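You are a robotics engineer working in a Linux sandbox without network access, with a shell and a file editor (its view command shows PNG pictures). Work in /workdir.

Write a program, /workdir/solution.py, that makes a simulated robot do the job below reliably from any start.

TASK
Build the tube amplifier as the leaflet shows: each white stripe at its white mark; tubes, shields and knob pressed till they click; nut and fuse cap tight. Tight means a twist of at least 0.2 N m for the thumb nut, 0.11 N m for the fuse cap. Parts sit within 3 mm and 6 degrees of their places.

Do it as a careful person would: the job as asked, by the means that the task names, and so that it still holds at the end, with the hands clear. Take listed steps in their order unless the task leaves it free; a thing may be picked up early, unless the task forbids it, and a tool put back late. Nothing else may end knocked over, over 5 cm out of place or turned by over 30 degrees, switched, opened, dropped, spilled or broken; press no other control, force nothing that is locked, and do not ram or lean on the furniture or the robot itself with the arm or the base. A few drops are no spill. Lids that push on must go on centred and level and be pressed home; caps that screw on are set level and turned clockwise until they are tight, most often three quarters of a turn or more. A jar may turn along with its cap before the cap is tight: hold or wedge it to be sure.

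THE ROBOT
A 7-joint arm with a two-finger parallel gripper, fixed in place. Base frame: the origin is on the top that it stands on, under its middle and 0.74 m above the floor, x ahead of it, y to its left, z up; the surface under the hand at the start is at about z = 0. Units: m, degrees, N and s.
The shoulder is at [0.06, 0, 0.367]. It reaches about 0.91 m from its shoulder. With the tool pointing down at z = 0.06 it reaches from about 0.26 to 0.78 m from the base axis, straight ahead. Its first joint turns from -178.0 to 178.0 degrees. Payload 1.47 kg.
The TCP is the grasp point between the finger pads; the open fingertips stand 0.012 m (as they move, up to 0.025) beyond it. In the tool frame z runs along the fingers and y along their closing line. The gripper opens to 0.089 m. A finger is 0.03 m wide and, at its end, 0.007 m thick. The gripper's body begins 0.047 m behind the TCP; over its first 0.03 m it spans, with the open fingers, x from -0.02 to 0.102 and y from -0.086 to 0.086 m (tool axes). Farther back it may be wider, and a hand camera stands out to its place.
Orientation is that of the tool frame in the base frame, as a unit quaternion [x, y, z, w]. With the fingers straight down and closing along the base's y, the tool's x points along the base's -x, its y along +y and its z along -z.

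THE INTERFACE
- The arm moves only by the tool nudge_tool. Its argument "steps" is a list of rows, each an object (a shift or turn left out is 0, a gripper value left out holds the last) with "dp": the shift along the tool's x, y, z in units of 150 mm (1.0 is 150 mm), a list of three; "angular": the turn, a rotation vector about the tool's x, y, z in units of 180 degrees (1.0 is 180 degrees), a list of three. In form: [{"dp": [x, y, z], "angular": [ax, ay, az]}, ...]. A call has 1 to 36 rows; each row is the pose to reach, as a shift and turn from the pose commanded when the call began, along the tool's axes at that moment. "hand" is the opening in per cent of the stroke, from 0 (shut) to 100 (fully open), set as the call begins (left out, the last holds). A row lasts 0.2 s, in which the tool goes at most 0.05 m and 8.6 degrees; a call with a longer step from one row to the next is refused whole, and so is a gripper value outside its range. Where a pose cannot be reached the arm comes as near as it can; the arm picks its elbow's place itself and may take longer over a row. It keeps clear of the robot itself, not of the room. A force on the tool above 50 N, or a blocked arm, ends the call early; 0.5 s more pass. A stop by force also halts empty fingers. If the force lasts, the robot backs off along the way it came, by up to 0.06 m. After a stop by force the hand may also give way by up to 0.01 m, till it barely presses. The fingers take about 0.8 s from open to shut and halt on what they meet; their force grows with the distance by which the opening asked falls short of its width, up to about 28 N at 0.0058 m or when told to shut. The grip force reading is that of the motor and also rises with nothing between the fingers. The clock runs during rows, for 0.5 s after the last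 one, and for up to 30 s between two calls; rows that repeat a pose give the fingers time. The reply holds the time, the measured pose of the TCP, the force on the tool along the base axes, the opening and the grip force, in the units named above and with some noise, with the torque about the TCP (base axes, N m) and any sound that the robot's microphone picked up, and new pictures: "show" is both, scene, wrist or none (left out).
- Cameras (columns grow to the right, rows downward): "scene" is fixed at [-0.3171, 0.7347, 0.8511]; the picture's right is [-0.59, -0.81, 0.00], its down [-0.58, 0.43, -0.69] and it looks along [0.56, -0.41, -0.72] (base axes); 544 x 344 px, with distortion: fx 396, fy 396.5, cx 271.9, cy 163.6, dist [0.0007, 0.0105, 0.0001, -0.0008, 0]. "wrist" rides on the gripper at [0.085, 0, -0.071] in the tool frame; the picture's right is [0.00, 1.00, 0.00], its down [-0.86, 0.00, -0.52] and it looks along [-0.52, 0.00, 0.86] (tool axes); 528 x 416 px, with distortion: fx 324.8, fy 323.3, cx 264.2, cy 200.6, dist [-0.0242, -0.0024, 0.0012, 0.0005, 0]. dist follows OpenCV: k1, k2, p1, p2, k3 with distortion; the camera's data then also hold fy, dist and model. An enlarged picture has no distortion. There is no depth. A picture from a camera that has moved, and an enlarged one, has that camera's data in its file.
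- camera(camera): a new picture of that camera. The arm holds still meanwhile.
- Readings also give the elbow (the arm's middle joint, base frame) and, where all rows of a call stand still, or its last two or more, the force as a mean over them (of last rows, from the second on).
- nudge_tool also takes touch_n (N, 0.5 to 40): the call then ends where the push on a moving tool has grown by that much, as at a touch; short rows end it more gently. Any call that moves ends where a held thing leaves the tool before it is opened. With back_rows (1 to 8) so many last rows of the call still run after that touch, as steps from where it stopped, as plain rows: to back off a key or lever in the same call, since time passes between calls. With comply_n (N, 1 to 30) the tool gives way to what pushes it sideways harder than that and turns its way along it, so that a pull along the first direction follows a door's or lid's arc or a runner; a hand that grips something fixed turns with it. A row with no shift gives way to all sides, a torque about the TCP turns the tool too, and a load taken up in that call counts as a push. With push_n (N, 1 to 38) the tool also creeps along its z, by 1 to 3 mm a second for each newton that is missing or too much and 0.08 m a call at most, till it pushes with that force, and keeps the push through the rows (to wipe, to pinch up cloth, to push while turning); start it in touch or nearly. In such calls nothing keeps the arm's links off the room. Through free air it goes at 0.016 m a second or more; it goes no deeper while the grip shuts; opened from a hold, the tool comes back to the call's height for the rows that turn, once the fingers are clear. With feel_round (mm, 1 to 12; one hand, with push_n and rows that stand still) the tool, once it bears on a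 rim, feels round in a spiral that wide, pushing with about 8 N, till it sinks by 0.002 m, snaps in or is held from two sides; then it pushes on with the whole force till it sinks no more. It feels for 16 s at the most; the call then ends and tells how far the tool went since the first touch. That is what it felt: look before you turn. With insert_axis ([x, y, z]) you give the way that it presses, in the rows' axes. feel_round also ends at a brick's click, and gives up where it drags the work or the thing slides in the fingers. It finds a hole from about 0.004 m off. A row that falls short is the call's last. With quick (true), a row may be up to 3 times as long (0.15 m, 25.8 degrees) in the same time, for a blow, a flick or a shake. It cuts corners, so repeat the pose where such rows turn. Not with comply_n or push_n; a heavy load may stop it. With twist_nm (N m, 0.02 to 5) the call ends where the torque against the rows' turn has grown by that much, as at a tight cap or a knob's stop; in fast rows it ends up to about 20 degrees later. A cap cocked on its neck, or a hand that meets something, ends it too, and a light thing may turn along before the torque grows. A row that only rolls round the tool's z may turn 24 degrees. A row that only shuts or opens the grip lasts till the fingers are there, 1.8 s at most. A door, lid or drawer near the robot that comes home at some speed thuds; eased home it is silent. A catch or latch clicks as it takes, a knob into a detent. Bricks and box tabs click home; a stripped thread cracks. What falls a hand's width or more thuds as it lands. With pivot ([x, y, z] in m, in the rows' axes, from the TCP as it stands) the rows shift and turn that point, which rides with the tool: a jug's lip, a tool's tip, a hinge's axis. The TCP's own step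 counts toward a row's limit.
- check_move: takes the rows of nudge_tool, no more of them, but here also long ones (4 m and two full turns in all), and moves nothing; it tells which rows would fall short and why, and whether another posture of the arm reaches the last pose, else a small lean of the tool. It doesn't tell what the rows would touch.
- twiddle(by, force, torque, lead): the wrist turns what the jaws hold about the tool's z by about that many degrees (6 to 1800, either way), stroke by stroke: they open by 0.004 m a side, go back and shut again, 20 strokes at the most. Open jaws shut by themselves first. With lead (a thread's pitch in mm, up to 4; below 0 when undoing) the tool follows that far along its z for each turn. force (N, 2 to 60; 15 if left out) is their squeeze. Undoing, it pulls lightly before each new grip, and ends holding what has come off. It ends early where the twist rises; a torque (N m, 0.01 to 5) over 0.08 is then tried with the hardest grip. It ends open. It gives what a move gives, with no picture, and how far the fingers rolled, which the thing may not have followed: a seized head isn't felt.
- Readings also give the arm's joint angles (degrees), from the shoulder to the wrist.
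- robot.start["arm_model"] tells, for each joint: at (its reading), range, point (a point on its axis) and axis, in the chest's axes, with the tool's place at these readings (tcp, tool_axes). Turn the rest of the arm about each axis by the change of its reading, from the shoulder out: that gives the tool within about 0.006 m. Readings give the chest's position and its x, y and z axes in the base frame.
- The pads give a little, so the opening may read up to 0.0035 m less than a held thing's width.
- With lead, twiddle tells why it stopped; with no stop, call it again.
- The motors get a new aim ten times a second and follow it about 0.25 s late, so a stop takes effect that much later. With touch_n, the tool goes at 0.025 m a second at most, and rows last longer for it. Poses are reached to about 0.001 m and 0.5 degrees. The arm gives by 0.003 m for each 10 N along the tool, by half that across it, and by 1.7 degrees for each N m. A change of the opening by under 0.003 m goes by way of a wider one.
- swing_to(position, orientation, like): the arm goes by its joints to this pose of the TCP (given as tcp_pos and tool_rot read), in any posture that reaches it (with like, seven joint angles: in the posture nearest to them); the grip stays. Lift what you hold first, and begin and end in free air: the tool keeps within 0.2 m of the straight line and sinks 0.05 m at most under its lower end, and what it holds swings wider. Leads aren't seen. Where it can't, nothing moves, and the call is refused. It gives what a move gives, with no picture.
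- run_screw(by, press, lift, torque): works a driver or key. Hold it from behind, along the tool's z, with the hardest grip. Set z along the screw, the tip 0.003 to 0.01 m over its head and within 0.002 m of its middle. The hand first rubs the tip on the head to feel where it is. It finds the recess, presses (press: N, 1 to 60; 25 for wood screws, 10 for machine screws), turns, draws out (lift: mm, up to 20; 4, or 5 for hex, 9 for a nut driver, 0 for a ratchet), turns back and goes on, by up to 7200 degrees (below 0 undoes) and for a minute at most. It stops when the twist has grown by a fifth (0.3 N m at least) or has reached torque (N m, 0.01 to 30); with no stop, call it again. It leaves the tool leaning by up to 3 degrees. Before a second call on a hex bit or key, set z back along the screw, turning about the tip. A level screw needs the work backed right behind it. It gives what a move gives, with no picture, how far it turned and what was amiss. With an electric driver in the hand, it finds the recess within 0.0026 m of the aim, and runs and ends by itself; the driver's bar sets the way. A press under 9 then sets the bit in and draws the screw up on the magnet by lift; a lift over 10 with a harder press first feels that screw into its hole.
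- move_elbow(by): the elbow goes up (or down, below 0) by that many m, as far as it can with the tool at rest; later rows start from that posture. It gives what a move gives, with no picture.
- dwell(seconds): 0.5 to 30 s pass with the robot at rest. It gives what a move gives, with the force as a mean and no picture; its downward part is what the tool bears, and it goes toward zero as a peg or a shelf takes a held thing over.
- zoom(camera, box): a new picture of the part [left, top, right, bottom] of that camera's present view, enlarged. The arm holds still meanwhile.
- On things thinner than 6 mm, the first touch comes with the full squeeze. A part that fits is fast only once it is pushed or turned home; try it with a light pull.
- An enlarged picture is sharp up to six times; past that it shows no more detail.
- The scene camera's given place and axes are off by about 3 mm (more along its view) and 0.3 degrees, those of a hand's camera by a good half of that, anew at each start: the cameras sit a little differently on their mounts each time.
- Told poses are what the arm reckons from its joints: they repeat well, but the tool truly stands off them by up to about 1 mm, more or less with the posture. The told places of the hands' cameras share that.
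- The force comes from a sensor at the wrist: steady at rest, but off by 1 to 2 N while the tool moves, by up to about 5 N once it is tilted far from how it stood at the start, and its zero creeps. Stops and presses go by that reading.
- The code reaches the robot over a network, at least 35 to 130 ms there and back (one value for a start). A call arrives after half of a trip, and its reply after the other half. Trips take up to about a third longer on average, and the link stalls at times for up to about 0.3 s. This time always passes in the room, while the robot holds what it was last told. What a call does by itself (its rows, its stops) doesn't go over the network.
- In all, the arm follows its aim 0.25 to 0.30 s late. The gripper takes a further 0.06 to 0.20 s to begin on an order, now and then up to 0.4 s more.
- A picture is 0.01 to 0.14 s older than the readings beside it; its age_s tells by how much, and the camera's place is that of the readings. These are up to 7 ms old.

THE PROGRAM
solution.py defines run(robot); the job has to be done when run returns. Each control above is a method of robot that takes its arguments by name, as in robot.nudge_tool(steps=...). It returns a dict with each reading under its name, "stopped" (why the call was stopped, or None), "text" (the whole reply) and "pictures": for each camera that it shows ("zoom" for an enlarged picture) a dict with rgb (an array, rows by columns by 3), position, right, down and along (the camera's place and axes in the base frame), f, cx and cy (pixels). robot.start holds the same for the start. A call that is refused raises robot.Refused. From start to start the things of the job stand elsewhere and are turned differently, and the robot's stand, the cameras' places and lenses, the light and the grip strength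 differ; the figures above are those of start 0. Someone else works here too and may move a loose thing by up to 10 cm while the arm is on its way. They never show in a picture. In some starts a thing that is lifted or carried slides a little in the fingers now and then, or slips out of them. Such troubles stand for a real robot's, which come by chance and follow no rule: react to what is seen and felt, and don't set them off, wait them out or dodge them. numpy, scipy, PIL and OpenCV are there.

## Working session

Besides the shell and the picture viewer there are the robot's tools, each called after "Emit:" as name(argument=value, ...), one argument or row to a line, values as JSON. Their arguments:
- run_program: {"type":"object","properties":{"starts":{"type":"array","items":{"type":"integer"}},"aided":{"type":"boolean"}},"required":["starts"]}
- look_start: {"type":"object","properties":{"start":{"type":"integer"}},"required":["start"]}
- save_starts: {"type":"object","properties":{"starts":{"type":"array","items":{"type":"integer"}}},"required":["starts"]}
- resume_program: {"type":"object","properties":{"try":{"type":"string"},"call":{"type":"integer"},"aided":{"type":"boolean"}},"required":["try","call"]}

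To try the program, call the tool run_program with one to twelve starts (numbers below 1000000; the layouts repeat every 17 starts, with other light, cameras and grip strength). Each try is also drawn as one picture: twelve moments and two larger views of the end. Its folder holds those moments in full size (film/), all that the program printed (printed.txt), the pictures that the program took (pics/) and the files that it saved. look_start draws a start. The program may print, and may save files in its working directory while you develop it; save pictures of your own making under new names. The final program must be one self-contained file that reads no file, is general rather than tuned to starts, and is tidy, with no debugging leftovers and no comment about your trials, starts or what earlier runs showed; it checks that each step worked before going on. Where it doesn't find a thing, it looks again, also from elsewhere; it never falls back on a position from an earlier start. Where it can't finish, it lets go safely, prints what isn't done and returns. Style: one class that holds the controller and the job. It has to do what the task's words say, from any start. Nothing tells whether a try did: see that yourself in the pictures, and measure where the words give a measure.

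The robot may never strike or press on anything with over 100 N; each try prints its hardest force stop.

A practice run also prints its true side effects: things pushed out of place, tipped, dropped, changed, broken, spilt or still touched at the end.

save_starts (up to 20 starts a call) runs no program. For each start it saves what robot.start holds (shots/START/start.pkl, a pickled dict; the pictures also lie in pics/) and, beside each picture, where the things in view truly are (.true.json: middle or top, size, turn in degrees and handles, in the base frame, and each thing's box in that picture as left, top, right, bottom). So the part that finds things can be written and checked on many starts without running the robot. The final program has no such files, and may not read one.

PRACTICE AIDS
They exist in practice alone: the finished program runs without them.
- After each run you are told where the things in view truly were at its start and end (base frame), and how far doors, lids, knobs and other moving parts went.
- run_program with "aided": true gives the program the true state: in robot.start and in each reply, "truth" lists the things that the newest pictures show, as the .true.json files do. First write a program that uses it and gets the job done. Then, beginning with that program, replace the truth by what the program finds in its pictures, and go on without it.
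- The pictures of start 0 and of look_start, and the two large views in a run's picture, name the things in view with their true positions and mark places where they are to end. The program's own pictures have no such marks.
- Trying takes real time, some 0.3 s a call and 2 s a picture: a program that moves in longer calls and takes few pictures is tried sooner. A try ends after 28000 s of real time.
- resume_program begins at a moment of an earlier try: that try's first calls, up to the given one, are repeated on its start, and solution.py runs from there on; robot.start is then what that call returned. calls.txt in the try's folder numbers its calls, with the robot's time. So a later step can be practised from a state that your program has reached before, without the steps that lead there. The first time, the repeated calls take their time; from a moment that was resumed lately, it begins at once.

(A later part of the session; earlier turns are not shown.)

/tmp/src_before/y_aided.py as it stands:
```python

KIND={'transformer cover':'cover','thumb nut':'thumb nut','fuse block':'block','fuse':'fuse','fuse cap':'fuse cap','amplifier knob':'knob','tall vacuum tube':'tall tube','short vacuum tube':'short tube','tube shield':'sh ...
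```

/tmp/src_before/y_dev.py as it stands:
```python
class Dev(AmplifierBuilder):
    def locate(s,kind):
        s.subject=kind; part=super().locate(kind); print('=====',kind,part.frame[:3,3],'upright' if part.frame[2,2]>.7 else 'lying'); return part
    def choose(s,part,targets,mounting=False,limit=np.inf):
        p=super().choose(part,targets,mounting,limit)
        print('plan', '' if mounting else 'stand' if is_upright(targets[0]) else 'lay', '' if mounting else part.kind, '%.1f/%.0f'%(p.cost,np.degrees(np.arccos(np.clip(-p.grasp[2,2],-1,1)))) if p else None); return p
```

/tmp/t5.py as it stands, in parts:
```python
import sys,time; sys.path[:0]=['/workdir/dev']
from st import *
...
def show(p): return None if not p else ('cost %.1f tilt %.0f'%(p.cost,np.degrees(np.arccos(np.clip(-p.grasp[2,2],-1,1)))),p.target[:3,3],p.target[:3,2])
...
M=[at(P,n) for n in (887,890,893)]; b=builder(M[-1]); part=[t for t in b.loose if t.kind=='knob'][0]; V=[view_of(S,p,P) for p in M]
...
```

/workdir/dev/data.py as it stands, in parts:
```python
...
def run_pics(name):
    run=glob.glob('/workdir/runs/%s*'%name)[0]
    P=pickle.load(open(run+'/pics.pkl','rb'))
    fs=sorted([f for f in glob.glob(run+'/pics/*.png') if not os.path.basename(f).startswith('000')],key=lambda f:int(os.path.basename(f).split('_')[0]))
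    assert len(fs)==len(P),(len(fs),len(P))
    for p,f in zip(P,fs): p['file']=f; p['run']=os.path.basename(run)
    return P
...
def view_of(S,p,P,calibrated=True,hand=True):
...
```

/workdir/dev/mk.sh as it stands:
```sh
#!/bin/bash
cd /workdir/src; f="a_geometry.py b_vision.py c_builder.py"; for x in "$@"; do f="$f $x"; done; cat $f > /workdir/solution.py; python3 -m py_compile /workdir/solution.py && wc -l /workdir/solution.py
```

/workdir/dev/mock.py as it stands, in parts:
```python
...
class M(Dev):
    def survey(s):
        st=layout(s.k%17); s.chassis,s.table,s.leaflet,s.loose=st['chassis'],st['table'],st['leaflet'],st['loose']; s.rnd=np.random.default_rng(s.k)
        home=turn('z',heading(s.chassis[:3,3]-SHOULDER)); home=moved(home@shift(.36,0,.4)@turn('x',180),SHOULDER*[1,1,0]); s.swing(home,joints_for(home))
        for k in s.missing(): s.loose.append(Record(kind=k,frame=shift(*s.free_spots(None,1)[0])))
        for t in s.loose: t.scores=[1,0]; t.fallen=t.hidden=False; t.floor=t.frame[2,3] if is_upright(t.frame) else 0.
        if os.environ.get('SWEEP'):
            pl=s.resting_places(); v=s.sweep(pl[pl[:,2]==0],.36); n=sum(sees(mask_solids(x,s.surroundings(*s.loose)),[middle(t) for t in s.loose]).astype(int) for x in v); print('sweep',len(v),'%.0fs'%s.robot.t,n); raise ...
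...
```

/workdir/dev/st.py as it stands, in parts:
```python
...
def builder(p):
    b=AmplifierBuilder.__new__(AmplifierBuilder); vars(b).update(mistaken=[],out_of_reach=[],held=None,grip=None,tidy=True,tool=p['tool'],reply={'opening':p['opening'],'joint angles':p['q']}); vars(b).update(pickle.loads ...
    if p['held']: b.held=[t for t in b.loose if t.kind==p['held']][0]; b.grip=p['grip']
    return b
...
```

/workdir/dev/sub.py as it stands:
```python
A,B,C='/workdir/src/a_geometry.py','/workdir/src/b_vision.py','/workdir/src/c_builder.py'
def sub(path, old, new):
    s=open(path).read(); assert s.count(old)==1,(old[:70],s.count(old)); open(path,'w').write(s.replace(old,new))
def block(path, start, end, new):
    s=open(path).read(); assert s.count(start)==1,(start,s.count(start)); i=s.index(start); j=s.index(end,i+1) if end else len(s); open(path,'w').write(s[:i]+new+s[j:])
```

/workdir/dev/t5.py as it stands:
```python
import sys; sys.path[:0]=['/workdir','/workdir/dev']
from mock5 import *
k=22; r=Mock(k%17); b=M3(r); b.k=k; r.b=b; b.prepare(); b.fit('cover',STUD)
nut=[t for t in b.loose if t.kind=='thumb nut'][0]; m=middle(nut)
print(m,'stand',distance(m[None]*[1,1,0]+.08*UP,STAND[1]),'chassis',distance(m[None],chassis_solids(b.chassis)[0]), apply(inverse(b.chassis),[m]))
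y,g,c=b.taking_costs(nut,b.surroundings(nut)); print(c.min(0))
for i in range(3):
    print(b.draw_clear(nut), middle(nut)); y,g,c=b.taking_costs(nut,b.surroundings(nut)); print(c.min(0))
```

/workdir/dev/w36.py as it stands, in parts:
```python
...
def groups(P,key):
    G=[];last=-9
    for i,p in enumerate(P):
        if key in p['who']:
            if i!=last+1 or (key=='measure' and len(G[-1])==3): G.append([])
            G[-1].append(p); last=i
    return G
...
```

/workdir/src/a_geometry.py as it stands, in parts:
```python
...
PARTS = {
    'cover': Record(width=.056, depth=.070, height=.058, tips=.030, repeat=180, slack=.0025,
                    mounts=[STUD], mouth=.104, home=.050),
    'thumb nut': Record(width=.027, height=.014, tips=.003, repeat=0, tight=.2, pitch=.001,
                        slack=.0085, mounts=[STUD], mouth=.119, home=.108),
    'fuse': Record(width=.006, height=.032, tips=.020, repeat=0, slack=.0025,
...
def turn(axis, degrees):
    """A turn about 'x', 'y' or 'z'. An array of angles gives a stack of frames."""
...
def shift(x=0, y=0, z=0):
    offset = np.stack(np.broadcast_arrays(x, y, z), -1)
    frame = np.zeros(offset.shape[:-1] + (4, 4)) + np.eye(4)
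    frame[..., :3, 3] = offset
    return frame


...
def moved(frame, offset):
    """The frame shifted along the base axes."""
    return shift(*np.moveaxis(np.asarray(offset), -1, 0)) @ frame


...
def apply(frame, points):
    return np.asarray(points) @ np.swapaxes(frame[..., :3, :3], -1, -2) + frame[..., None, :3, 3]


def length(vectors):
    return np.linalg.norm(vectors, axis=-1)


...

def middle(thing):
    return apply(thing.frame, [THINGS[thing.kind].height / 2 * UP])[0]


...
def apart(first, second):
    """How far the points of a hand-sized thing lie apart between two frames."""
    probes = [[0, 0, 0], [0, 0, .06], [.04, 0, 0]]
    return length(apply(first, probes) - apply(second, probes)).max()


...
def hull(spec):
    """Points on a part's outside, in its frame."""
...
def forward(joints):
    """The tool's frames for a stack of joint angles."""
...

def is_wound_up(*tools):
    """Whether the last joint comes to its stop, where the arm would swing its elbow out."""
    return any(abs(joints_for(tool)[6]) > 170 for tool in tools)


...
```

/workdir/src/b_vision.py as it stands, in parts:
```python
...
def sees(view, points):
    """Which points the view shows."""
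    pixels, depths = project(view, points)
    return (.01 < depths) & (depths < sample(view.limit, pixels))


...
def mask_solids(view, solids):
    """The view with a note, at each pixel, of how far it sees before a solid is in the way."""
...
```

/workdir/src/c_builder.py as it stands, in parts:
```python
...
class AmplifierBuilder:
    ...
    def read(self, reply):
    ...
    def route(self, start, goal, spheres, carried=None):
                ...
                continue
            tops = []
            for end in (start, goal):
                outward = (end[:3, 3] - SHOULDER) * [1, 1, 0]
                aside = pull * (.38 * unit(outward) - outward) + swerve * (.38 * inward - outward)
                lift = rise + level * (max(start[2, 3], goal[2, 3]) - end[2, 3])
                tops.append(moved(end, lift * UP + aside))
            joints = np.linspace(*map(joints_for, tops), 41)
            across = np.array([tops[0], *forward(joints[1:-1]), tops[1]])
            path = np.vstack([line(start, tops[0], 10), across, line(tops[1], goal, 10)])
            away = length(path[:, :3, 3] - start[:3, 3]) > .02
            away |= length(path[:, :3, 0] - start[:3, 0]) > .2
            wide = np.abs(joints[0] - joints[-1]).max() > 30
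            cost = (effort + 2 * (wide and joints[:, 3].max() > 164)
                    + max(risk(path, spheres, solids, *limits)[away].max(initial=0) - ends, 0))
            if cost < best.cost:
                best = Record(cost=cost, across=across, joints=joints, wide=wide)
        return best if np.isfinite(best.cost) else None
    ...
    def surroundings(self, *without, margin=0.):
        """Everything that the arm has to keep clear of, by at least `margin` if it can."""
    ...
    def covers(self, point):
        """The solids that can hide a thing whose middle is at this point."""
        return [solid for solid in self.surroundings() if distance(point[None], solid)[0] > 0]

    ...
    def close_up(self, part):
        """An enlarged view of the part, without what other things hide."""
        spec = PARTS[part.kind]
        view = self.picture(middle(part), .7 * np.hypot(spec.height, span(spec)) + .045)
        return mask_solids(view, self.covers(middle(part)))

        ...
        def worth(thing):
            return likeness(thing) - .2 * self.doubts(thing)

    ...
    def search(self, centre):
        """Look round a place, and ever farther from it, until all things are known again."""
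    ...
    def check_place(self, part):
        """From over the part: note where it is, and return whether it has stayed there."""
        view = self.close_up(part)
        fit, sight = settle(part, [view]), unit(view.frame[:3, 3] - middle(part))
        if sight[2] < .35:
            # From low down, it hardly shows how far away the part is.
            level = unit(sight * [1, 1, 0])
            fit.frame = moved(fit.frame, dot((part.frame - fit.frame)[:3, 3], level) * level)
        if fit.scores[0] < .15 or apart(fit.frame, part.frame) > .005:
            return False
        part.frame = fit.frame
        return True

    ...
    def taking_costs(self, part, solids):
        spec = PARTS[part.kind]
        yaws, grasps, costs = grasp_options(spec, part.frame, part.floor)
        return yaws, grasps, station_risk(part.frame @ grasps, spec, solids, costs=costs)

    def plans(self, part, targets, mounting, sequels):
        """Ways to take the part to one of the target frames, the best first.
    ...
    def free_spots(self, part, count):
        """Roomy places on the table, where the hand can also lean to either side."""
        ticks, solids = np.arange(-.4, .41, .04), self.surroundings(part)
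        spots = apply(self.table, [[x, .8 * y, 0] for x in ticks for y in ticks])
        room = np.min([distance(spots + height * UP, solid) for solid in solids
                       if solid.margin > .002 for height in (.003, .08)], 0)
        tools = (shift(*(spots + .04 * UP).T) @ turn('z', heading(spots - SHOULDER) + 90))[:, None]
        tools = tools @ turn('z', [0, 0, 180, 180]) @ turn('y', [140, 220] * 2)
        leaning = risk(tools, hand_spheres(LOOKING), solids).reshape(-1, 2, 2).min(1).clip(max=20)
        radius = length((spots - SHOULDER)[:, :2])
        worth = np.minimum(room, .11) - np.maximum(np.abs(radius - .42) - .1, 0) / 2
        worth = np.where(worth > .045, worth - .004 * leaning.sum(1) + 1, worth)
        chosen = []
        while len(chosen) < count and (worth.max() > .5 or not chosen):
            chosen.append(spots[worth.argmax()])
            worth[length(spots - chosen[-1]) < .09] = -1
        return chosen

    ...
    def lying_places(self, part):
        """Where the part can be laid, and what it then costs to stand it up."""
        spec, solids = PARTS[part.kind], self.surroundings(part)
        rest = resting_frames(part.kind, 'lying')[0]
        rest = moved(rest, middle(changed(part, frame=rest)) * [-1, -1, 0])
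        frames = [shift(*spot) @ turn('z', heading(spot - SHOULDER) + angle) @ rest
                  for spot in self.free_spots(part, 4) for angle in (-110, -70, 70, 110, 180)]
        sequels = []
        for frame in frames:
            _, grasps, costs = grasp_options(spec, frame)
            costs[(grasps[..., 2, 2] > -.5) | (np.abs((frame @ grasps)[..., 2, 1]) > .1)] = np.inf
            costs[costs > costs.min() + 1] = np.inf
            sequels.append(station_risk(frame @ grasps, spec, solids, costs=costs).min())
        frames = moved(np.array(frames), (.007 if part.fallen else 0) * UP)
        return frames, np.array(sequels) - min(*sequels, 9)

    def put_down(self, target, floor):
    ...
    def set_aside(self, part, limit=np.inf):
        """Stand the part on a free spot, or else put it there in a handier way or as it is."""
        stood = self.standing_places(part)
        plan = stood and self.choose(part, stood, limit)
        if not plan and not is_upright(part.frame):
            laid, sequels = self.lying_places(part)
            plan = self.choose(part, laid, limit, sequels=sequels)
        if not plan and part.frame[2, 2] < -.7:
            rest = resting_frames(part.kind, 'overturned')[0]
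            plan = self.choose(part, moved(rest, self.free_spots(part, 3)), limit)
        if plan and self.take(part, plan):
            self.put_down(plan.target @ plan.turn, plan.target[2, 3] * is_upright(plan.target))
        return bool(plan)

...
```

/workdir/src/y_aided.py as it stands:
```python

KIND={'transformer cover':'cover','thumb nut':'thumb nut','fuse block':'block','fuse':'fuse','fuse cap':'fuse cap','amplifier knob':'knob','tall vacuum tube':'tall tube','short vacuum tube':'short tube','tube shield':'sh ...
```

View /workdir/pics/a.png

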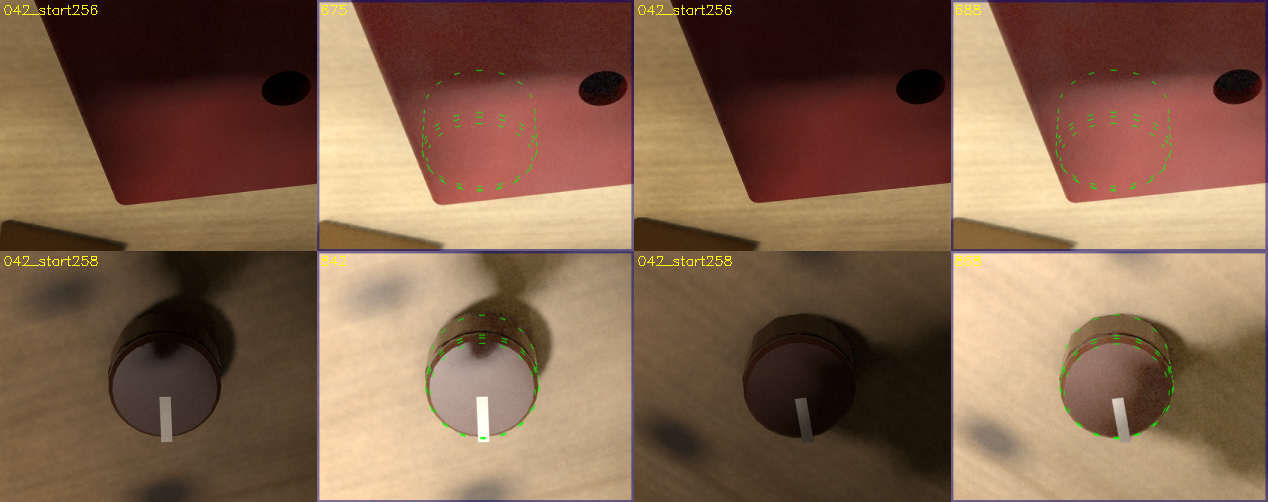

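```bash
cd /workdir; cat > /tmp/e3.py <<'E'
import sys; sys.path[:0]=['/workdir/dev']
from sub import *
sub(A,'''def is_wound_up(*tools):''','''def leans_back(joints):
    """Whether the wrist comes over the base in one of these postures, the elbow far behind it."""
    wrists = turn('y', joints[:, 1]) @ shift(.0525, 0, .293) @ turn('y', joints[:, 3])
    return apply(wrists, [(-.0775, 0, .3425)])[..., 0].min() < .05


def is_wound_up(*tools):''')
sub(C,'''            across = np.array([tops[0], *forward(joints[1:-1]), tops[1]])
''','''            if leans_back(joints):
                continue
            across = np.array([tops[0], *forward(joints[1:-1]), tops[1]])
''')
sub(C,'''        """From over the part: note where it is, and return whether it has stayed there."""
        view = self.close_up(part)
''','''        """From over the part: note where it is. Returns False where it is seen to have moved."""
        view = self.close_up(part)
        if sees(view, apply(part.frame, hull(PARTS[part.kind]))).mean() < .35:
            return True
''')
sub(C,'''        """Roomy places on the table, where the hand can also lean to either side."""
        ticks, solids = np.arange(-.4, .41, .04), self.surroundings(part)
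''','''        """Other roomy places on the table, where the hand can also lean to either side."""
        ticks, solids = np.arange(-.4, .41, .04), self.surroundings(part)
''')
sub(C,'''        chosen = []
        while len(chosen) < count''','''        worth[length((spots - middle(part))[:, :2]) < .05] = -1
        chosen = []
        while len(chosen) < count''')
E
python3 /tmp/e3.py; dev/mk.sh y_aided.py; cat > /tmp/t10.py <<'E'
exec(open('/tmp/t5.py').read().split('# nut by')[0])
import re,glob
Q=np.array([[*map(float,m.groups())] for f in glob.glob('runs/03[89]*/log.txt') for l in open(f) if (m:=re.search(r' q (-?\d+) (-?\d+) (-?\d+) (-?\d+)',l))])
r=apply(turn('y', Q[:, 1]) @ shift(.0525, 0, .293) @ turn('y', Q[:, 3]),[(-.0775, 0, .3425)])[:,0,0]; print('wrist radius',np.sort(r)[:12])
vis=[]
for run in glob.glob('runs/039*')[:5]+['042_start256']:
    P=run_pics(os.path.basename(run))
    for p in [p for p in P if p['who'].endswith('check_place')][:14]:
        b=builder(p); part=min([t for t in b.loose if t.kind in PARTS],key=lambda t:length(middle(t)-(p['tool']@shift(z=.1))[:3,3])); v=mask_solids(view_of(S,p,P),b.covers(middle(part)))
        vis.append(round(float(sees(v, apply(part.frame, hull(PARTS[part.kind]))).mean()),2))
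print(sorted(vis))
P=run_pics('042_start238'); M=[p for p in P if p['who'].endswith('check_place') and p['subject']=='thumb nut']
for p in (M[3],M[-1]):
    b=builder(p); part=[t for t in b.loose if t.kind=='thumb nut'][0]; spec=PARTS[part.kind]; print(middle(part),part.frame[2,2])
    yaws,grasps,tk=b.taking_costs(part,b.surroundings(part)); tilt=np.degrees(np.arccos(-grasps[0,:,2,2])).round()
    print([(t,tk[:,tilt==t].min().round(1)) for t in (125,135,155,175)])
    laid,seq=b.lying_places(part); print(seq)
    for sq in (seq,seq*0+0 if 0 else np.zeros(len(seq))):
      for plan in itertools.islice(b.plans(part,laid,False,sq),4):
        take, place = part.frame @ plan.grasp, plan.target @ plan.turn @ plan.grasp
        print(show(plan),is_wound_up(place),np.argmin([apart(plan.target,f) for f in laid]))
      print('--')
E
python3 /tmp/t10.py
```

```text
2201 /workdir/solution.py
wrist radius [0.109 0.141 0.142 0.15  0.154 0.154 0.154 0.154 0.154 0.154 0.154 0.154]
[0.0, 0.0, 0.0, 0.0, 0.0, 0.0, 0.0, 0.0, 0.0, 0.0, 0.0, 0.0, 0.0, 0.0, 0.5, 0.5, 0.5, 0.53, 0.53, 0.75, 0.75, 0.75, 0.75, 0.75, 0.75, 0.75, 0.75, 0.75, 0.75, 0.75, 0.75, 0.75, 0.78, 1.0, 1.0, 1.0, 1.0, 1.0, 1.0, 1.0, 1.0, 1.0, 1.0, 1.0, 1.0, 1.0, 1.0, 1.0, 1.0, 1.0, 1.0, 1.0, 1.0, 1.0, 1.0, 1.0, 1.0, 1.0, 1.0, 1.0, 1.0, 1.0, 1.0, 1.0, 1.0, 1.0, 1.0, 1.0, 1.0, 1.0, 1.0, 1.0, 1.0, 1.0, 1.0, 1.0]
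[0.024 0.495 0.007] -0.9999745818772554
[(125, np.float64(2.8)), (135, np.float64(3.1)), (155, np.float64(3.8)), (175, np.float64(2.1))]
[0.215 0.      inf   inf   inf   inf   inf 0.25  0.206 8.233   inf   inf 0.008 0.316   inf 0.361 0.081   inf   inf   inf]
--
('cost 2.8 tilt 125', array([0.058, 0.382, 0.021]), array([ 0.006, -1.   ,  0.   ])) False 19
('cost 2.9 tilt 125', array([ 0.428, -0.172,  0.021]), array([-0.718, -0.696,  0.   ])) False 5
('cost 2.9 tilt 125', array([ 0.333, -0.175,  0.021]), array([-0.807, -0.591,  0.   ])) False 10
('cost 3.0 tilt 125', array([-0.033,  0.377,  0.021]), array([-0.821, -0.571,  0.   ])) False 3
--
[ 0.424 -0.178  0.007] -0.999987944886828
[(125, np.float64(4.5)), (135, np.float64(3.1)), (155, np.float64(3.9)), (175, np.float64(2.1))]
[0.215 0.      inf   inf   inf   inf   inf 0.005 0.388   inf 0.147 0.883   inf   inf   inf 0.361 0.081   inf   inf   inf]
--
('cost 4.5 tilt 125', array([0.022, 0.501, 0.021]), array([ 0.075, -0.997,  0.   ])) False 14
('cost 4.5 tilt 125', array([0.058, 0.382, 0.021]), array([ 0.006, -1.   ,  0.   ])) False 19
('cost 4.7 tilt 125', array([ 0.364, -0.174,  0.021]), array([-0.775, -0.633,  0.   ])) False 5
('cost 4.8 tilt 125', array([-0.033,  0.377,  0.021]), array([-0.821, -0.571,  0.   ])) False 3
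--
```

```bash
cd /workdir; cat > /tmp/e4.py <<'E'
import sys; sys.path[:0]=['/workdir/dev']
from sub import *
sub(C,'''        return frames, np.array(sequels) - min(*sequels, 9)
''','''        # An overturned part gains by being laid in any way at all.
        most = 6 if is_overturned(part.frame) else np.inf
        return frames, np.minimum(np.array(sequels) - min(*sequels, 9), most)
''')
sub(C,"        if not plan and part.frame[2, 2] < -.7:","        if not plan and is_overturned(part.frame):")
sub(A,'''def middle(thing):''','''def is_overturned(frame):
    return frame[2, 2] < -.7


def middle(thing):''')
E
python3 /tmp/e4.py; sed -i 's/s.free_spots(None,1)/s.free_spots(Record(kind=k,frame=shift(9,9)),1)/' dev/mock.py; grep -n 'free_spots(None' dev/mock*.py; awk 'length>100' src/[abc]_*.py; dev/mk.sh y_aided.py y_dev.py; W=2000 bash dev/mall.sh > /tmp/all; grep -c 'All done' /tmp/all; grep -E 'NOLOOK|:|Not' /tmp/all | cut -c1-300; cut -d' ' -f1,4 /tmp/all | tr '\n' ';'
```

```text
2243 /workdir/solution.py
17
0 434;1 432;2 482;3 450;4 423;5 475;6 453;7 446;8 477;9 539;10 455;11 454;12 459;13 541;14 425;15 473;16 495;
```

```bash
cd /workdir && dev/mk.sh && cp solution.py dev/final_v3.py && wc -l solution.py && awk 'length>100' solution.py | head && python -c "import ast;ast.parse(open('solution.py').read())" && grep -n -i -E "debug|TODO|truth|open\(|pickle|imwrite" solution.py | head
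```

```text
2205 /workdir/solution.py
2205 solution.py
```

Emit:
run_program(
  starts=[270,271,272,273,274,275,276,277],
)

```text
start 270: the program ran to its end; ended at 1007 s after 668 calls; force stops 0; side effects: none; picture: runs/043_start270/film.png
truly, at the start (base frame, m): amplifier chassis middle [0.292, 0.134, 0.06], turned -23.0 degrees; transformer cover middle [0.342, -0.189, 0.029], turned -23.0 degrees; fuse middle [0.482, -0.005, 0.016], turned -30.0 degrees; tall vacuum tube middle [0.105, 0.525, 0.017], turned 136.0 degrees; tall vacuum tube middle [0.092, 0.278, 0.017], turned -7.0 degrees; short vacuum tube middle [0.126, 0.374, 0.037], turned 35.0 degrees; short vacuum tube middle [0.13, 0.463, 0.037], turned 101.0 degrees; tube shield middle [-0.057, 0.411, 0.039], turned -62.0 degrees; tube shield middle [-0.006, 0.47, 0.039], turned 142.0 degrees; thumb nut middle [0.544, -0.051, 0.007], turned -43.0 degrees; fuse cap middle [0.52, 0.049, 0.013], turned 8.0 degrees; amplifier knob middle [0.483, -0.24, 0.009], turned 171.0 degrees; tube holder middle [-0.016, 0.249, 0.009], turned -9.0 degrees; leaflet middle [0.474, 0.312, 0.133], turned -46.0 degrees
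truly, at the end (base frame, m): amplifier chassis middle [0.292, 0.134, 0.06], turned -23.0 degrees; transformer cover middle [0.382, 0.134, 0.079], turned 157.0 degrees; tall vacuum tube middle [0.228, 0.207, 0.102], turned -23.0 degrees; tall vacuum tube middle [0.294, 0.179, 0.102], turned -23.0 degrees; short vacuum tube middle [0.197, 0.135, 0.088], turned -23.0 degrees; short vacuum tube middle [0.263, 0.107, 0.088], turned -23.0 degrees; tube shield middle [0.197, 0.135, 0.089], turned 4.0 degrees; tube shield middle [0.263, 0.107, 0.089], turned 128.0 degrees; thumb nut middle [0.382, 0.135, 0.115], turned 26.0 degrees; fuse cap middle [0.316, 0.073, 0.075], turned 39.0 degrees; amplifier knob middle [0.369, 0.051, 0.062], turned -21.0 degrees; leaflet middle [0.474, 0.312, 0.133], turned -46.0 degrees; fuse block middle [0.482, -0.006, 0.007], turned -30.0 degrees
thumb nut tightened to 0.25 N m
fuse cap tightened to 0.16 N m
All done.

start 271: the program ran to its end; ended at 1015 s after 668 calls; force stops 0; side effects: none; picture: runs/043_start271/film.png
truly, at the start (base frame, m): amplifier chassis middle [0.217, 0.295, 0.06], turned -89.0 degrees; transformer cover middle [0.299, 0.029, 0.029], turned -179.0 degrees; tall vacuum tube middle [0.329, 0.642, 0.018], turned -56.0 degrees; tall vacuum tube middle [0.122, 0.495, 0.017], turned -90.0 degrees; short vacuum tube middle [0.353, 0.533, 0.037], turned -141.0 degrees; short vacuum tube middle [0.082, 0.638, 0.037], turned -27.0 degrees; tube shield middle [0.349, 0.605, 0.039], turned 171.0 degrees; tube shield middle [0.354, 0.335, 0.039], turned 114.0 degrees; thumb nut middle [0.356, -0.063, 0.007], turned 67.0 degrees; fuse cap middle [0.326, -0.165, 0.013], turned 138.0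 degrees; amplifier knob middle [0.199, -0.1, 0.009], turned 15.0 degrees; tube holder middle [0.245, 0.525, 0.009], turned -88.0 degrees; leaflet middle [0.506, 0.237, 0.133], turned -90.0 degrees; fuse block middle [0.222, -0.028, 0.007], turned -82.0 degrees
truly, at the end (base frame, m): amplifier chassis middle [0.217, 0.295, 0.06], turned -89.0 degrees; transformer cover middle [0.254, 0.213, 0.079], turned -90.0 degrees; tall vacuum tube middle [0.258, 0.383, 0.102], turned -90.0 degrees; tall vacuum tube middle [0.259, 0.311, 0.102], turned -88.0 degrees; short vacuum tube middle [0.181, 0.31, 0.088], turned -90.0 degrees; short vacuum tube middle [0.18, 0.382, 0.088], turned -91.0 degrees; tube shield middle [0.18, 0.382, 0.089], turned 152.0 degrees; tube shield middle [0.181, 0.31, 0.089], turned -105.0 degrees; thumb nut middle [0.254, 0.213, 0.115], turned -121.0 degrees; fuse cap middle [0.171, 0.248, 0.075], turned 164.0 degrees; amplifier knob middle [0.172, 0.19, 0.062], turned -89.0 degrees; leaflet middle [0.506, 0.237, 0.133], turned -90.0 degrees; tube holder middle [0.245, 0.525, 0.009], turned -88.0 degrees
thumb nut tightened to 0.29 N m
fuse cap tightened to 0.20 N m
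All done.

start 272: the program ran to its end; ended at 959 s after 646 calls; force stops 1, the hardest at 50 N; side effects: none; picture: runs/043_start272/film.png
truly, at the start (base frame, m): amplifier chassis middle [0.233, 0.184, 0.06], turned -87.0 degrees; transformer cover middle [0.38, -0.014, 0.029], turned 85.0 degrees; tall vacuum tube middle [0.339, 0.482, 0.056], turned -97.0 degrees; tall vacuum tube middle [0.157, 0.433, 0.017], turned 83.0 degrees; short vacuum tube middle [0.312, 0.417, 0.042], turned -87.0 degrees; short vacuum tube middle [0.132, 0.564, 0.037], turned -153.0 degrees; tube shield middle [0.342, 0.583, 0.039], turned 93.0 degrees; tube shield middle [0.457, 0.631, 0.039], turned -105.0 degrees; thumb nut middle [0.28, -0.239, 0.007], turned 95.0 degrees; fuse cap middle [0.256, -0.15, 0.013], turned -167.0 degrees; amplifier knob middle [0.282, -0.012, 0.009], turned 125.0 degrees; leaflet middle [0.545, 0.209, 0.133], turned -91.0 degrees; tube holder middle [0.293, 0.463, 0.009], turned -112.0 degrees
truly, at the end (base frame, m): amplifier chassis middle [0.234, 0.184, 0.06], turned -87.0 degrees; transformer cover middle [0.274, 0.104, 0.079], turned 93.0 degrees; tall vacuum tube middle [0.275, 0.202, 0.102], turned -87.0 degrees; tall vacuum tube middle [0.271, 0.274, 0.102], turned -87.0 degrees; short vacuum tube middle [0.193, 0.27, 0.088], turned -87.0 degrees; short vacuum tube middle [0.197, 0.198, 0.088], turned -87.0 degrees; tube shield middle [0.197, 0.198, 0.089], turned -65.0 degrees; tube shield middle [0.193, 0.27, 0.089], turned 27.0 degrees; thumb nut middle [0.274, 0.104, 0.115], turned 65.0 degrees; fuse cap middle [0.19, 0.136, 0.075], turned -42.0 degrees; amplifier knob middle [0.193, 0.078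, 0.062], turned -85.0 degrees; tube holder middle [0.293, 0.463, 0.009], turned -112.0 degrees; leaflet middle [0.545, 0.209, 0.133], turned -91.0 degrees
thumb nut tightened to 0.25 N m
fuse cap tightened to 0.18 N m
All done.

start 273: the program ran to its end; ended at 954 s after 609 calls; force stops 0; side effects: none; picture: runs/043_start273/film.png
truly, at the start (base frame, m): amplifier chassis middle [0.328, -0.016, 0.06], turned -139.0 degrees; transformer cover middle [0.222, -0.297, 0.029], turned 141.0 degrees; tall vacuum tube middle [0.526, 0.283, 0.017], turned 43.0 degrees; tall vacuum tube middle [0.446, 0.224, 0.017], turned 52.0 degrees; short vacuum tube middle [0.546, 0.078, 0.042], turned -108.0 degrees; short vacuum tube middle [0.587, 0.318, 0.037], turned -155.0 degrees; tube shield middle [0.471, 0.368, 0.039], turned -60.0 degrees; tube shield middle [0.736, 0.082, 0.039], turned 108.0 degrees; fuse cap middle [0.134, -0.279, 0.013], turned 180.0 degrees; amplifier knob middle [0.193, -0.234, 0.009], turned -129.0 degrees; tube holder middle [0.544, 0.127, 0.009], turned -133.0 degrees
truly, at the end (base frame, m): amplifier chassis middle [0.328, -0.016, 0.06], turned -139.0 degrees; transformer cover middle [0.29, -0.096, 0.079], turned -139.0 degrees; tall vacuum tube middle [0.422, 0.01, 0.102], turned -140.0 degrees; tall vacuum tube middle [0.368, -0.037, 0.102], turned -140.0 degrees; short vacuum tube middle [0.317, 0.022, 0.088], turned -137.0 degrees; short vacuum tube middle [0.371, 0.069, 0.088], turned -140.0 degrees; tube shield middle [0.317, 0.022, 0.089], turned -99.0 degrees; tube shield middle [0.371, 0.069, 0.089], turned 0.0 degrees; thumb nut middle [0.289, -0.097, 0.115], turned -3.0 degrees; fuse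 cap middle [0.263, -0.011, 0.075], turned -66.0 degrees; amplifier knob middle [0.219, -0.049, 0.062], turned -139.0 degrees; leaflet middle [0.565, -0.124, 0.133], turned -131.0 degrees; fuse block middle [0.172, -0.141, 0.007], turned -161.0 degrees
thumb nut tightened to 0.27 N m
fuse cap tightened to 0.20 N m
All done.

start 274: the program ran to its end; ended at 1038 s after 738 calls; force stops 0; side effects: none; picture: runs/043_start274/film.png
truly, at the start (base frame, m): amplifier chassis middle [0.231, -0.11, 0.06], turned -130.0 degrees; transformer cover middle [0.406, -0.151, 0.029], turned -50.0 degrees; tall vacuum tube middle [0.571, 0.194, 0.017], turned -95.0 degrees; tall vacuum tube middle [0.337, 0.167, 0.017], turned 57.0 degrees; short vacuum tube middle [0.473, -0.085, 0.037], turned 62.0 degrees; short vacuum tube middle [0.299, 0.123, 0.037], turned 139.0 degrees; tube shield middle [0.622, 0.057, 0.039], turned -149.0 degrees; tube shield middle [0.453, 0.205, 0.039], turned 51.0 degrees; thumb nut middle [0.104, -0.284, 0.007], turned 58.0 degrees; fuse cap middle [0.214, -0.352, 0.013], turned 50.0 degrees; amplifier knob middle [-0.022, -0.347, 0.009], turned 81.0 degrees; leaflet middle [0.504, -0.268, 0.133], turned -135.0 degrees; tube holder middle [0.474, 0.056, 0.009], turned -133.0 degrees
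truly, at the end (base frame, m): amplifier chassis middle [0.247, -0.119, 0.06], turned -120.0 degrees; transformer cover middle [0.237, -0.207, 0.079], turned -120.0 degrees; tall vacuum tube middle [0.328, -0.064, 0.102], turned -120.0 degrees; tall vacuum tube middle [0.292, -0.126, 0.102], turned -120.0 degrees; short vacuum tube middle [0.261, -0.025, 0.088], turned -120.0 degrees; short vacuum tube middle [0.224, -0.087, 0.088], turned -121.0 degrees; tube shield middle [0.224, -0.087, 0.089], turned -120.0 degrees; tube shield middle [0.261, -0.025, 0.089], turned 11.0 degrees; thumb nut middle [0.237, -0.208, 0.115], turned -29.0 degrees; fuse cap middle [0.184, -0.135, 0.075], turned 93.0 degrees; amplifier knob middle [0.155, -0.185, 0.062], turned -122.0 degrees; leaflet middle [0.504, -0.268, 0.133], turned -135.0 degrees
thumb nut tightened to 0.28 N m
fuse cap tightened to 0.19 N m
knob: it slipped out of the fingers
All done.

start 275: the program ran to its end; ended at 896 s after 612 calls; force stops 0; side effects: none; picture: runs/043_start275/film.png
truly, at the start (base frame, m): amplifier chassis middle [0.259, -0.105, 0.06], turned -142.0 degrees; transformer cover middle [0.13, -0.333, 0.029], turned -139.0 degrees; tall vacuum tube middle [0.64, -0.049, 0.017], turned -151.0 degrees; tall vacuum tube middle [0.409, 0.087, 0.056], turned -177.0 degrees; short vacuum tube middle [0.516, -0.038, 0.037], turned 109.0 degrees; short vacuum tube middle [0.558, 0.217, 0.037], turned 7.0 degrees; tube shield middle [0.296, 0.184, 0.039], turned 37.0 degrees; tube shield middle [0.465, 0.253, 0.039], turned -88.0 degrees; thumb nut middle [0.406, -0.16, 0.007], turned -6.0 degrees; fuse cap middle [0.227, -0.398, 0.013], turned 28.0 degrees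; amplifier knob middle [0.078, -0.385, 0.009], turned 118.0 degrees; leaflet middle [0.483, -0.302, 0.133], turned -137.0 degrees; fuse block middle [0.098, -0.255, 0.007], turned -136.0 degrees
truly, at the end (base frame, m): amplifier chassis middle [0.266, -0.112, 0.06], turned -137.0 degrees; transformer cover middle [0.231, -0.194, 0.079], turned -137.0 degrees; tall vacuum tube middle [0.359, -0.082, 0.102], turned -137.0 degrees; tall vacuum tube middle [0.306, -0.131, 0.102], turned -136.0 degrees; short vacuum tube middle [0.253, -0.075, 0.088], turned -137.0 degrees; short vacuum tube middle [0.305, -0.025, 0.088], turned -137.0 degrees; tube shield middle [0.253, -0.075, 0.089], turned 31.0 degrees; tube shield middle [0.305, -0.025, 0.089], turned -125.0 degrees; thumb nut middle [0.231, -0.194, 0.115], turned -122.0 degrees; fuse cap middle [0.201, -0.11, 0.075], turned 115.0 degrees; amplifier knob middle [0.159, -0.15, 0.062], turned -137.0 degrees; leaflet middle [0.483, -0.302, 0.133], turned -137.0 degrees; tube holder middle [0.455, 0.068, 0.009], turned -157.0 degrees
thumb nut tightened to 0.27 N m
fuse cap tightened to 0.19 N m
All done.

start 276: the program ran to its end; ended at 922 s after 631 calls; force stops 0; side effects: none; picture: runs/043_start276/film.png
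truly, at the start (base frame, m): amplifier chassis middle [0.255, 0.085, 0.06], turned -97.0 degrees; transformer cover middle [0.249, -0.284, 0.029], turned 113.0 degrees; tall vacuum tube middle [0.34, 0.37, 0.056], turned -74.0 degrees; tall vacuum tube middle [0.271, 0.299, 0.056], turned -109.0 degrees; short vacuum tube middle [0.341, 0.3, 0.042], turned -64.0 degrees; short vacuum tube middle [0.212, 0.524, 0.037], turned -96.0 degrees; tube shield middle [0.169, 0.334, 0.039], turned 80.0 degrees; tube shield middle [0.245, 0.457, 0.039], turned -4.0 degrees; thumb nut middle [0.258, -0.109, 0.007], turned -155.0 degrees; amplifier knob middle [0.447, -0.181, 0.009], turned 53.0 degrees; leaflet middle [0.516, 0.184, 0.133], turned -92.0 degrees; fuse block middle [0.313, -0.179, 0.007], turned -76.0 degrees; tube holder middle [0.306, 0.335, 0.009], turned -89.0 degrees
truly, at the end (base frame, m): amplifier chassis middle [0.274, 0.084, 0.06], turned -87.0 degrees; transformer cover middle [0.313, 0.004, 0.079], turned 92.0 degrees; tall vacuum tube middle [0.315, 0.102, 0.102], turned -88.0 degrees; tall vacuum tube middle [0.312, 0.174, 0.102], turned -88.0 degrees; short vacuum tube middle [0.234, 0.171, 0.088], turned -87.0 degrees; short vacuum tube middle [0.237, 0.099, 0.088], turned -87.0 degrees; tube shield middle [0.234, 0.171, 0.089], turned 53.0 degrees; tube shield middle [0.237, 0.099, 0.089], turned -51.0 degrees; thumb nut middle [0.313, 0.004, 0.115], turned -132.0 degrees; fuse cap middle [0.23, 0.036, 0.075], turned 180.0 degrees; amplifier knob middle [0.232, -0.021, 0.062], turned -89.0 degrees; leaflet middle [0.516, 0.184, 0.133], turned -92.0 degrees; tube holder middle [0.306, 0.335, 0.009], turned -89.0 degrees
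thumb nut tightened to 0.29 N m
fuse cap tightened to 0.18 N m
All done.

start 277: the program ran to its end; ended at 1213 s after 790 calls; force stops 0; side effects: none; picture: runs/043_start277/film.png
truly, at the start (base frame, m): amplifier chassis middle [0.325, -0.098, 0.06], turned -126.0 degrees; transformer cover middle [0.142, -0.408, 0.029], turned -19.0 degrees; tall vacuum tube middle [0.74, 0.167, 0.017], turned 111.0 degrees; tall vacuum tube middle [0.332, 0.144, 0.017], turned -38.0 degrees; short vacuum tube middle [0.592, 0.077, 0.042], turned -127.0 degrees; short vacuum tube middle [0.403, 0.285, 0.037], turned -19.0 degrees; tube shield middle [0.719, 0.204, 0.039], turned -2.0 degrees; tube shield middle [0.641, 0.263, 0.039], turned 148.0 degrees; thumb nut middle [0.219, 0.007, 0.007], turned 134.0 degrees; fuse cap middle [0.159, -0.246, 0.013], turned -90.0 degrees; amplifier knob middle [0.263, -0.343, 0.009], turned 68.0 degrees; tube holder middle [0.607, 0.124, 0.009], turned -152.0 degrees; leaflet middle [0.554, -0.216, 0.133], turned -133.0 degrees
truly, at the end (base frame, m): amplifier chassis middle [0.324, -0.097, 0.06], turned -126.0 degrees; transformer cover middle [0.305, -0.185, 0.079], turned -126.0 degrees; fuse middle [0.241, -0.031, 0.003], turned -134.0 degrees; tall vacuum tube middle [0.41, -0.051, 0.102], turned -124.0 degrees; tall vacuum tube middle [0.367, -0.109, 0.102], turned -126.0 degrees; short vacuum tube middle [0.304, -0.063, 0.088], turned -125.0 degrees; short vacuum tube middle [0.347, -0.005, 0.088], turned -127.0 degrees; tube shield middle [0.304, -0.063, 0.089], turned -163.0 degrees; tube shield middle [0.347, -0.005, 0.089], turned 73.0 degrees; thumb nut middle [0.305, -0.185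, 0.115], turned 51.0 degrees; fuse cap middle [0.26, -0.108, 0.075], turned -36.0 degrees; amplifier knob middle [0.226, -0.155, 0.062], turned -126.0 degrees; leaflet middle [0.554, -0.216, 0.133], turned -133.0 degrees; fuse block middle [0.071, -0.159, 0.007], turned -166.0 degrees
cover: it slipped out of the fingers
thumb nut: it slipped out of the fingers
thumb nut tightened to 0.33 N m
fuse cap tightened to 0.24 N m
shield: it slipped out of the fingers
All done.
```

```bash
cd /workdir && ls runs/043_start277 && cat runs/043_start277/printed.txt && ls runs/043_start277/pics | head -150 | tr '\n' ' ' && grep -n "def " src/c_builder.py | tr '\n' ';' | sed 's/    def //g' | cut -c1-9000
```

```text
calls.txt
film
film.png
pics
printed.txt
solution.py
cover: it slipped out of the fingers
thumb nut: it slipped out of the fingers
thumb nut tightened to 0.33 N m
fuse cap tightened to 0.24 N m
shield: it slipped out of the fingers
All done.
000_scene.json 000_scene.png 000_wrist.json 000_wrist.png 001_scene.json 001_scene.png 005_wrist.json 005_wrist.png 006_scene.json 006_scene.png 011_zoom.json 011_zoom.png 012_wrist.json 012_wrist.png 016_zoom.json 016_zoom.png 017_wrist.json 017_wrist.png 020_zoom.json 020_zoom.png 021_wrist.json 021_wrist.png 025_wrist.json 025_wrist.png 029_wrist.json 029_wrist.png 032_wrist.json 032_wrist.png 037_wrist.json 037_wrist.png 040_wrist.json 040_wrist.png 044_wrist.json 044_wrist.png 049_wrist.json 049_wrist.png 053_wrist.json 053_wrist.png 058_wrist.json 058_wrist.png 063_wrist.json 063_wrist.png 067_wrist.json 067_wrist.png 071_wrist.json 071_wrist.png 073_wrist.json 073_wrist.png 078_wrist.json 078_wrist.png 083_zoom.json 083_zoom.png 087_zoom.json 087_zoom.png 095_zoom.json 095_zoom.png 106_zoom.json 106_zoom.png 107_wrist.json 107_wrist.png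 111_zoom.json 111_zoom.png 112_wrist.json 112_wrist.png 115_zoom.json 115_zoom.png 116_wrist.json 116_wrist.png 121_wrist.json 121_wrist.png 126_wrist.json 126_wrist.png 130_wrist.json 130_wrist.png 135_wrist.json 135_wrist.png 138_zoom.json 138_zoom.png 142_zoom.json 142_zoom.png 147_zoom.json 147_zoom.png 154_zoom.json 154_zoom.png 164_zoom.json 164_zoom.png 165_wrist.json 165_wrist.png 175_wrist.json 175_wrist.png 176_zoom.json 176_zoom.png 180_zoom.json 180_zoom.png 185_zoom.json 185_zoom.png 191_zoom.json 191_zoom.png 204_wrist.json 204_wrist.png 205_zoom.json 205_zoom.png 208_wrist.json 208_wrist.png 209_zoom.json 209_zoom.png 214_zoom.json 214_zoom.png 215_wrist.json 215_wrist.png 218_zoom.json 218_zoom.png 219_wrist.json 219_wrist.png 222_zoom.json 222_zoom.png 223_wrist.json 223_wrist.png 227_wrist.json 227_wrist.png 229_wrist.json 229_wrist.png 231_wrist.json 231_wrist.png 235_wrist.json 235_wrist.png 239_wrist.json 239_wrist.png 241_wrist.json 241_wrist.png 246_zoom.json 246_zoom.png 248_zoom.json 248_zoom.png 250_zoom.json 250_zoom.png 256_zoom.json 256_zoom.png 267_zoom.json 267_zoom.png 268_wrist.json 268_wrist.png 321_wrist.json 321_wrist.png 322_zoom.json 322_zoom.png 326_zoom.json 326_zoom.png 331_zoom.json 331_zoom.png 8:__init__(self, robot):;21:read(self, reply):;33:rows(origin, frames):;39:pace(path, stride, angle):;52:follow(self, path, stride=.04, angle=8, **options):;62:move(self, goal, stride=.03, **options):;65:fingers(self, opening):;70:rise(self, height=.22):;77:ask(self, frames):;84:can_follow(self, path):;89:has_posture(self, tool):;93:require_reach(self, tool):;98:swing(self, tool, joints):;110:route(self, start, goal, spheres, carried=None):;146:travel(self, goal, opening=None):;172:surroundings(self, *without, margin=0.):;186:covers(self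, point):;190:spheres(self):;198:picture(self, point=None, size=None):;214:scene_picture(self):;218:close_up(self, part):;224:viewpoints(self, point, reach, slants, side, spread):;245:look_at(self, point, reach, slants=(22, 32), side=None, spread=40):;258:sweep(self, places, reach):;274:go_high(self, bearing):;281:survey(self):;312:chassis_views(self):;320:check_chassis(self, views):;334:resting_places(self, centre=SHOULDER, radius=.8):;350:missing(self):;356:forget(self, thing):;359:neighbours(self, part):;363:holes(self, kind):;369:has_room(self, thing):;377:take_stock(self, views, places, least):;379:    worth(thing):;394:search(self, centre):;416:look_into_block(self):;423:measure(self, part):;457:doubt(self, part):;462:doubts(self, thing):;467:inspect(self, part):;475:locate(self, kind):;477:    priority(part):;491:check_place(self, part):;506:check_grip(self):;512:seat_error(self, part):;528:is_banned(self, tool):;532:taking_costs(self, part, solids):;537:plans(self, part, targets, mounting, sequels):;578:choose(self, part, targets, limit=np.inf, mounting=False, sequels=itertools.repeat(0)):;595:free_spots(self, part, count):;616:take(self, part, plan):;634:lift(self, part):;649:grasp(self, tool, width, overlap, flat=False):;669:let_go(self):;674:standing_places(self, part):;682:lying_places(self, part):;700:put_down(self, target, floor):;719:put_back(self):;732:set_aside(self, part, limit=np.inf):;746:make_room(self, part):;748:    cost_without(thing):;758:draw_clear(self, part):;796:height_over(self, target):;800:approach(self, target, mouth):;807:lower(self, target, mouth):;813:find_hole(self, target, mouth):;825:press_home(self, target, mouth):;837:take_seated(self, part, tool):;848:unplug(self, part, error):;861:free_turn(self, part, axis, depth, sense):;872:roll(self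, pivot, degrees, **options):;879:resists_a_pull(self):;886:twist(self, pivot):;891:tighten(self, pivot, torque):;901:screw(self, target):;938:fetch(self, kind, mount):;964:bring(self, mount):;977:mount(self, mount):;1002:take_up_again(self):;1024:draw_chassis_out(self):;1026:    swung(angle):;1029:    in_the_way(angle):;1063:recover(self, keep):;1073:persist(self, name, step, *arguments):;1084:prepare(self):;1093:fit(self, kind, mount):;1100:withdraw(self):;1115:build(self):;1124:def run(robot):;
```

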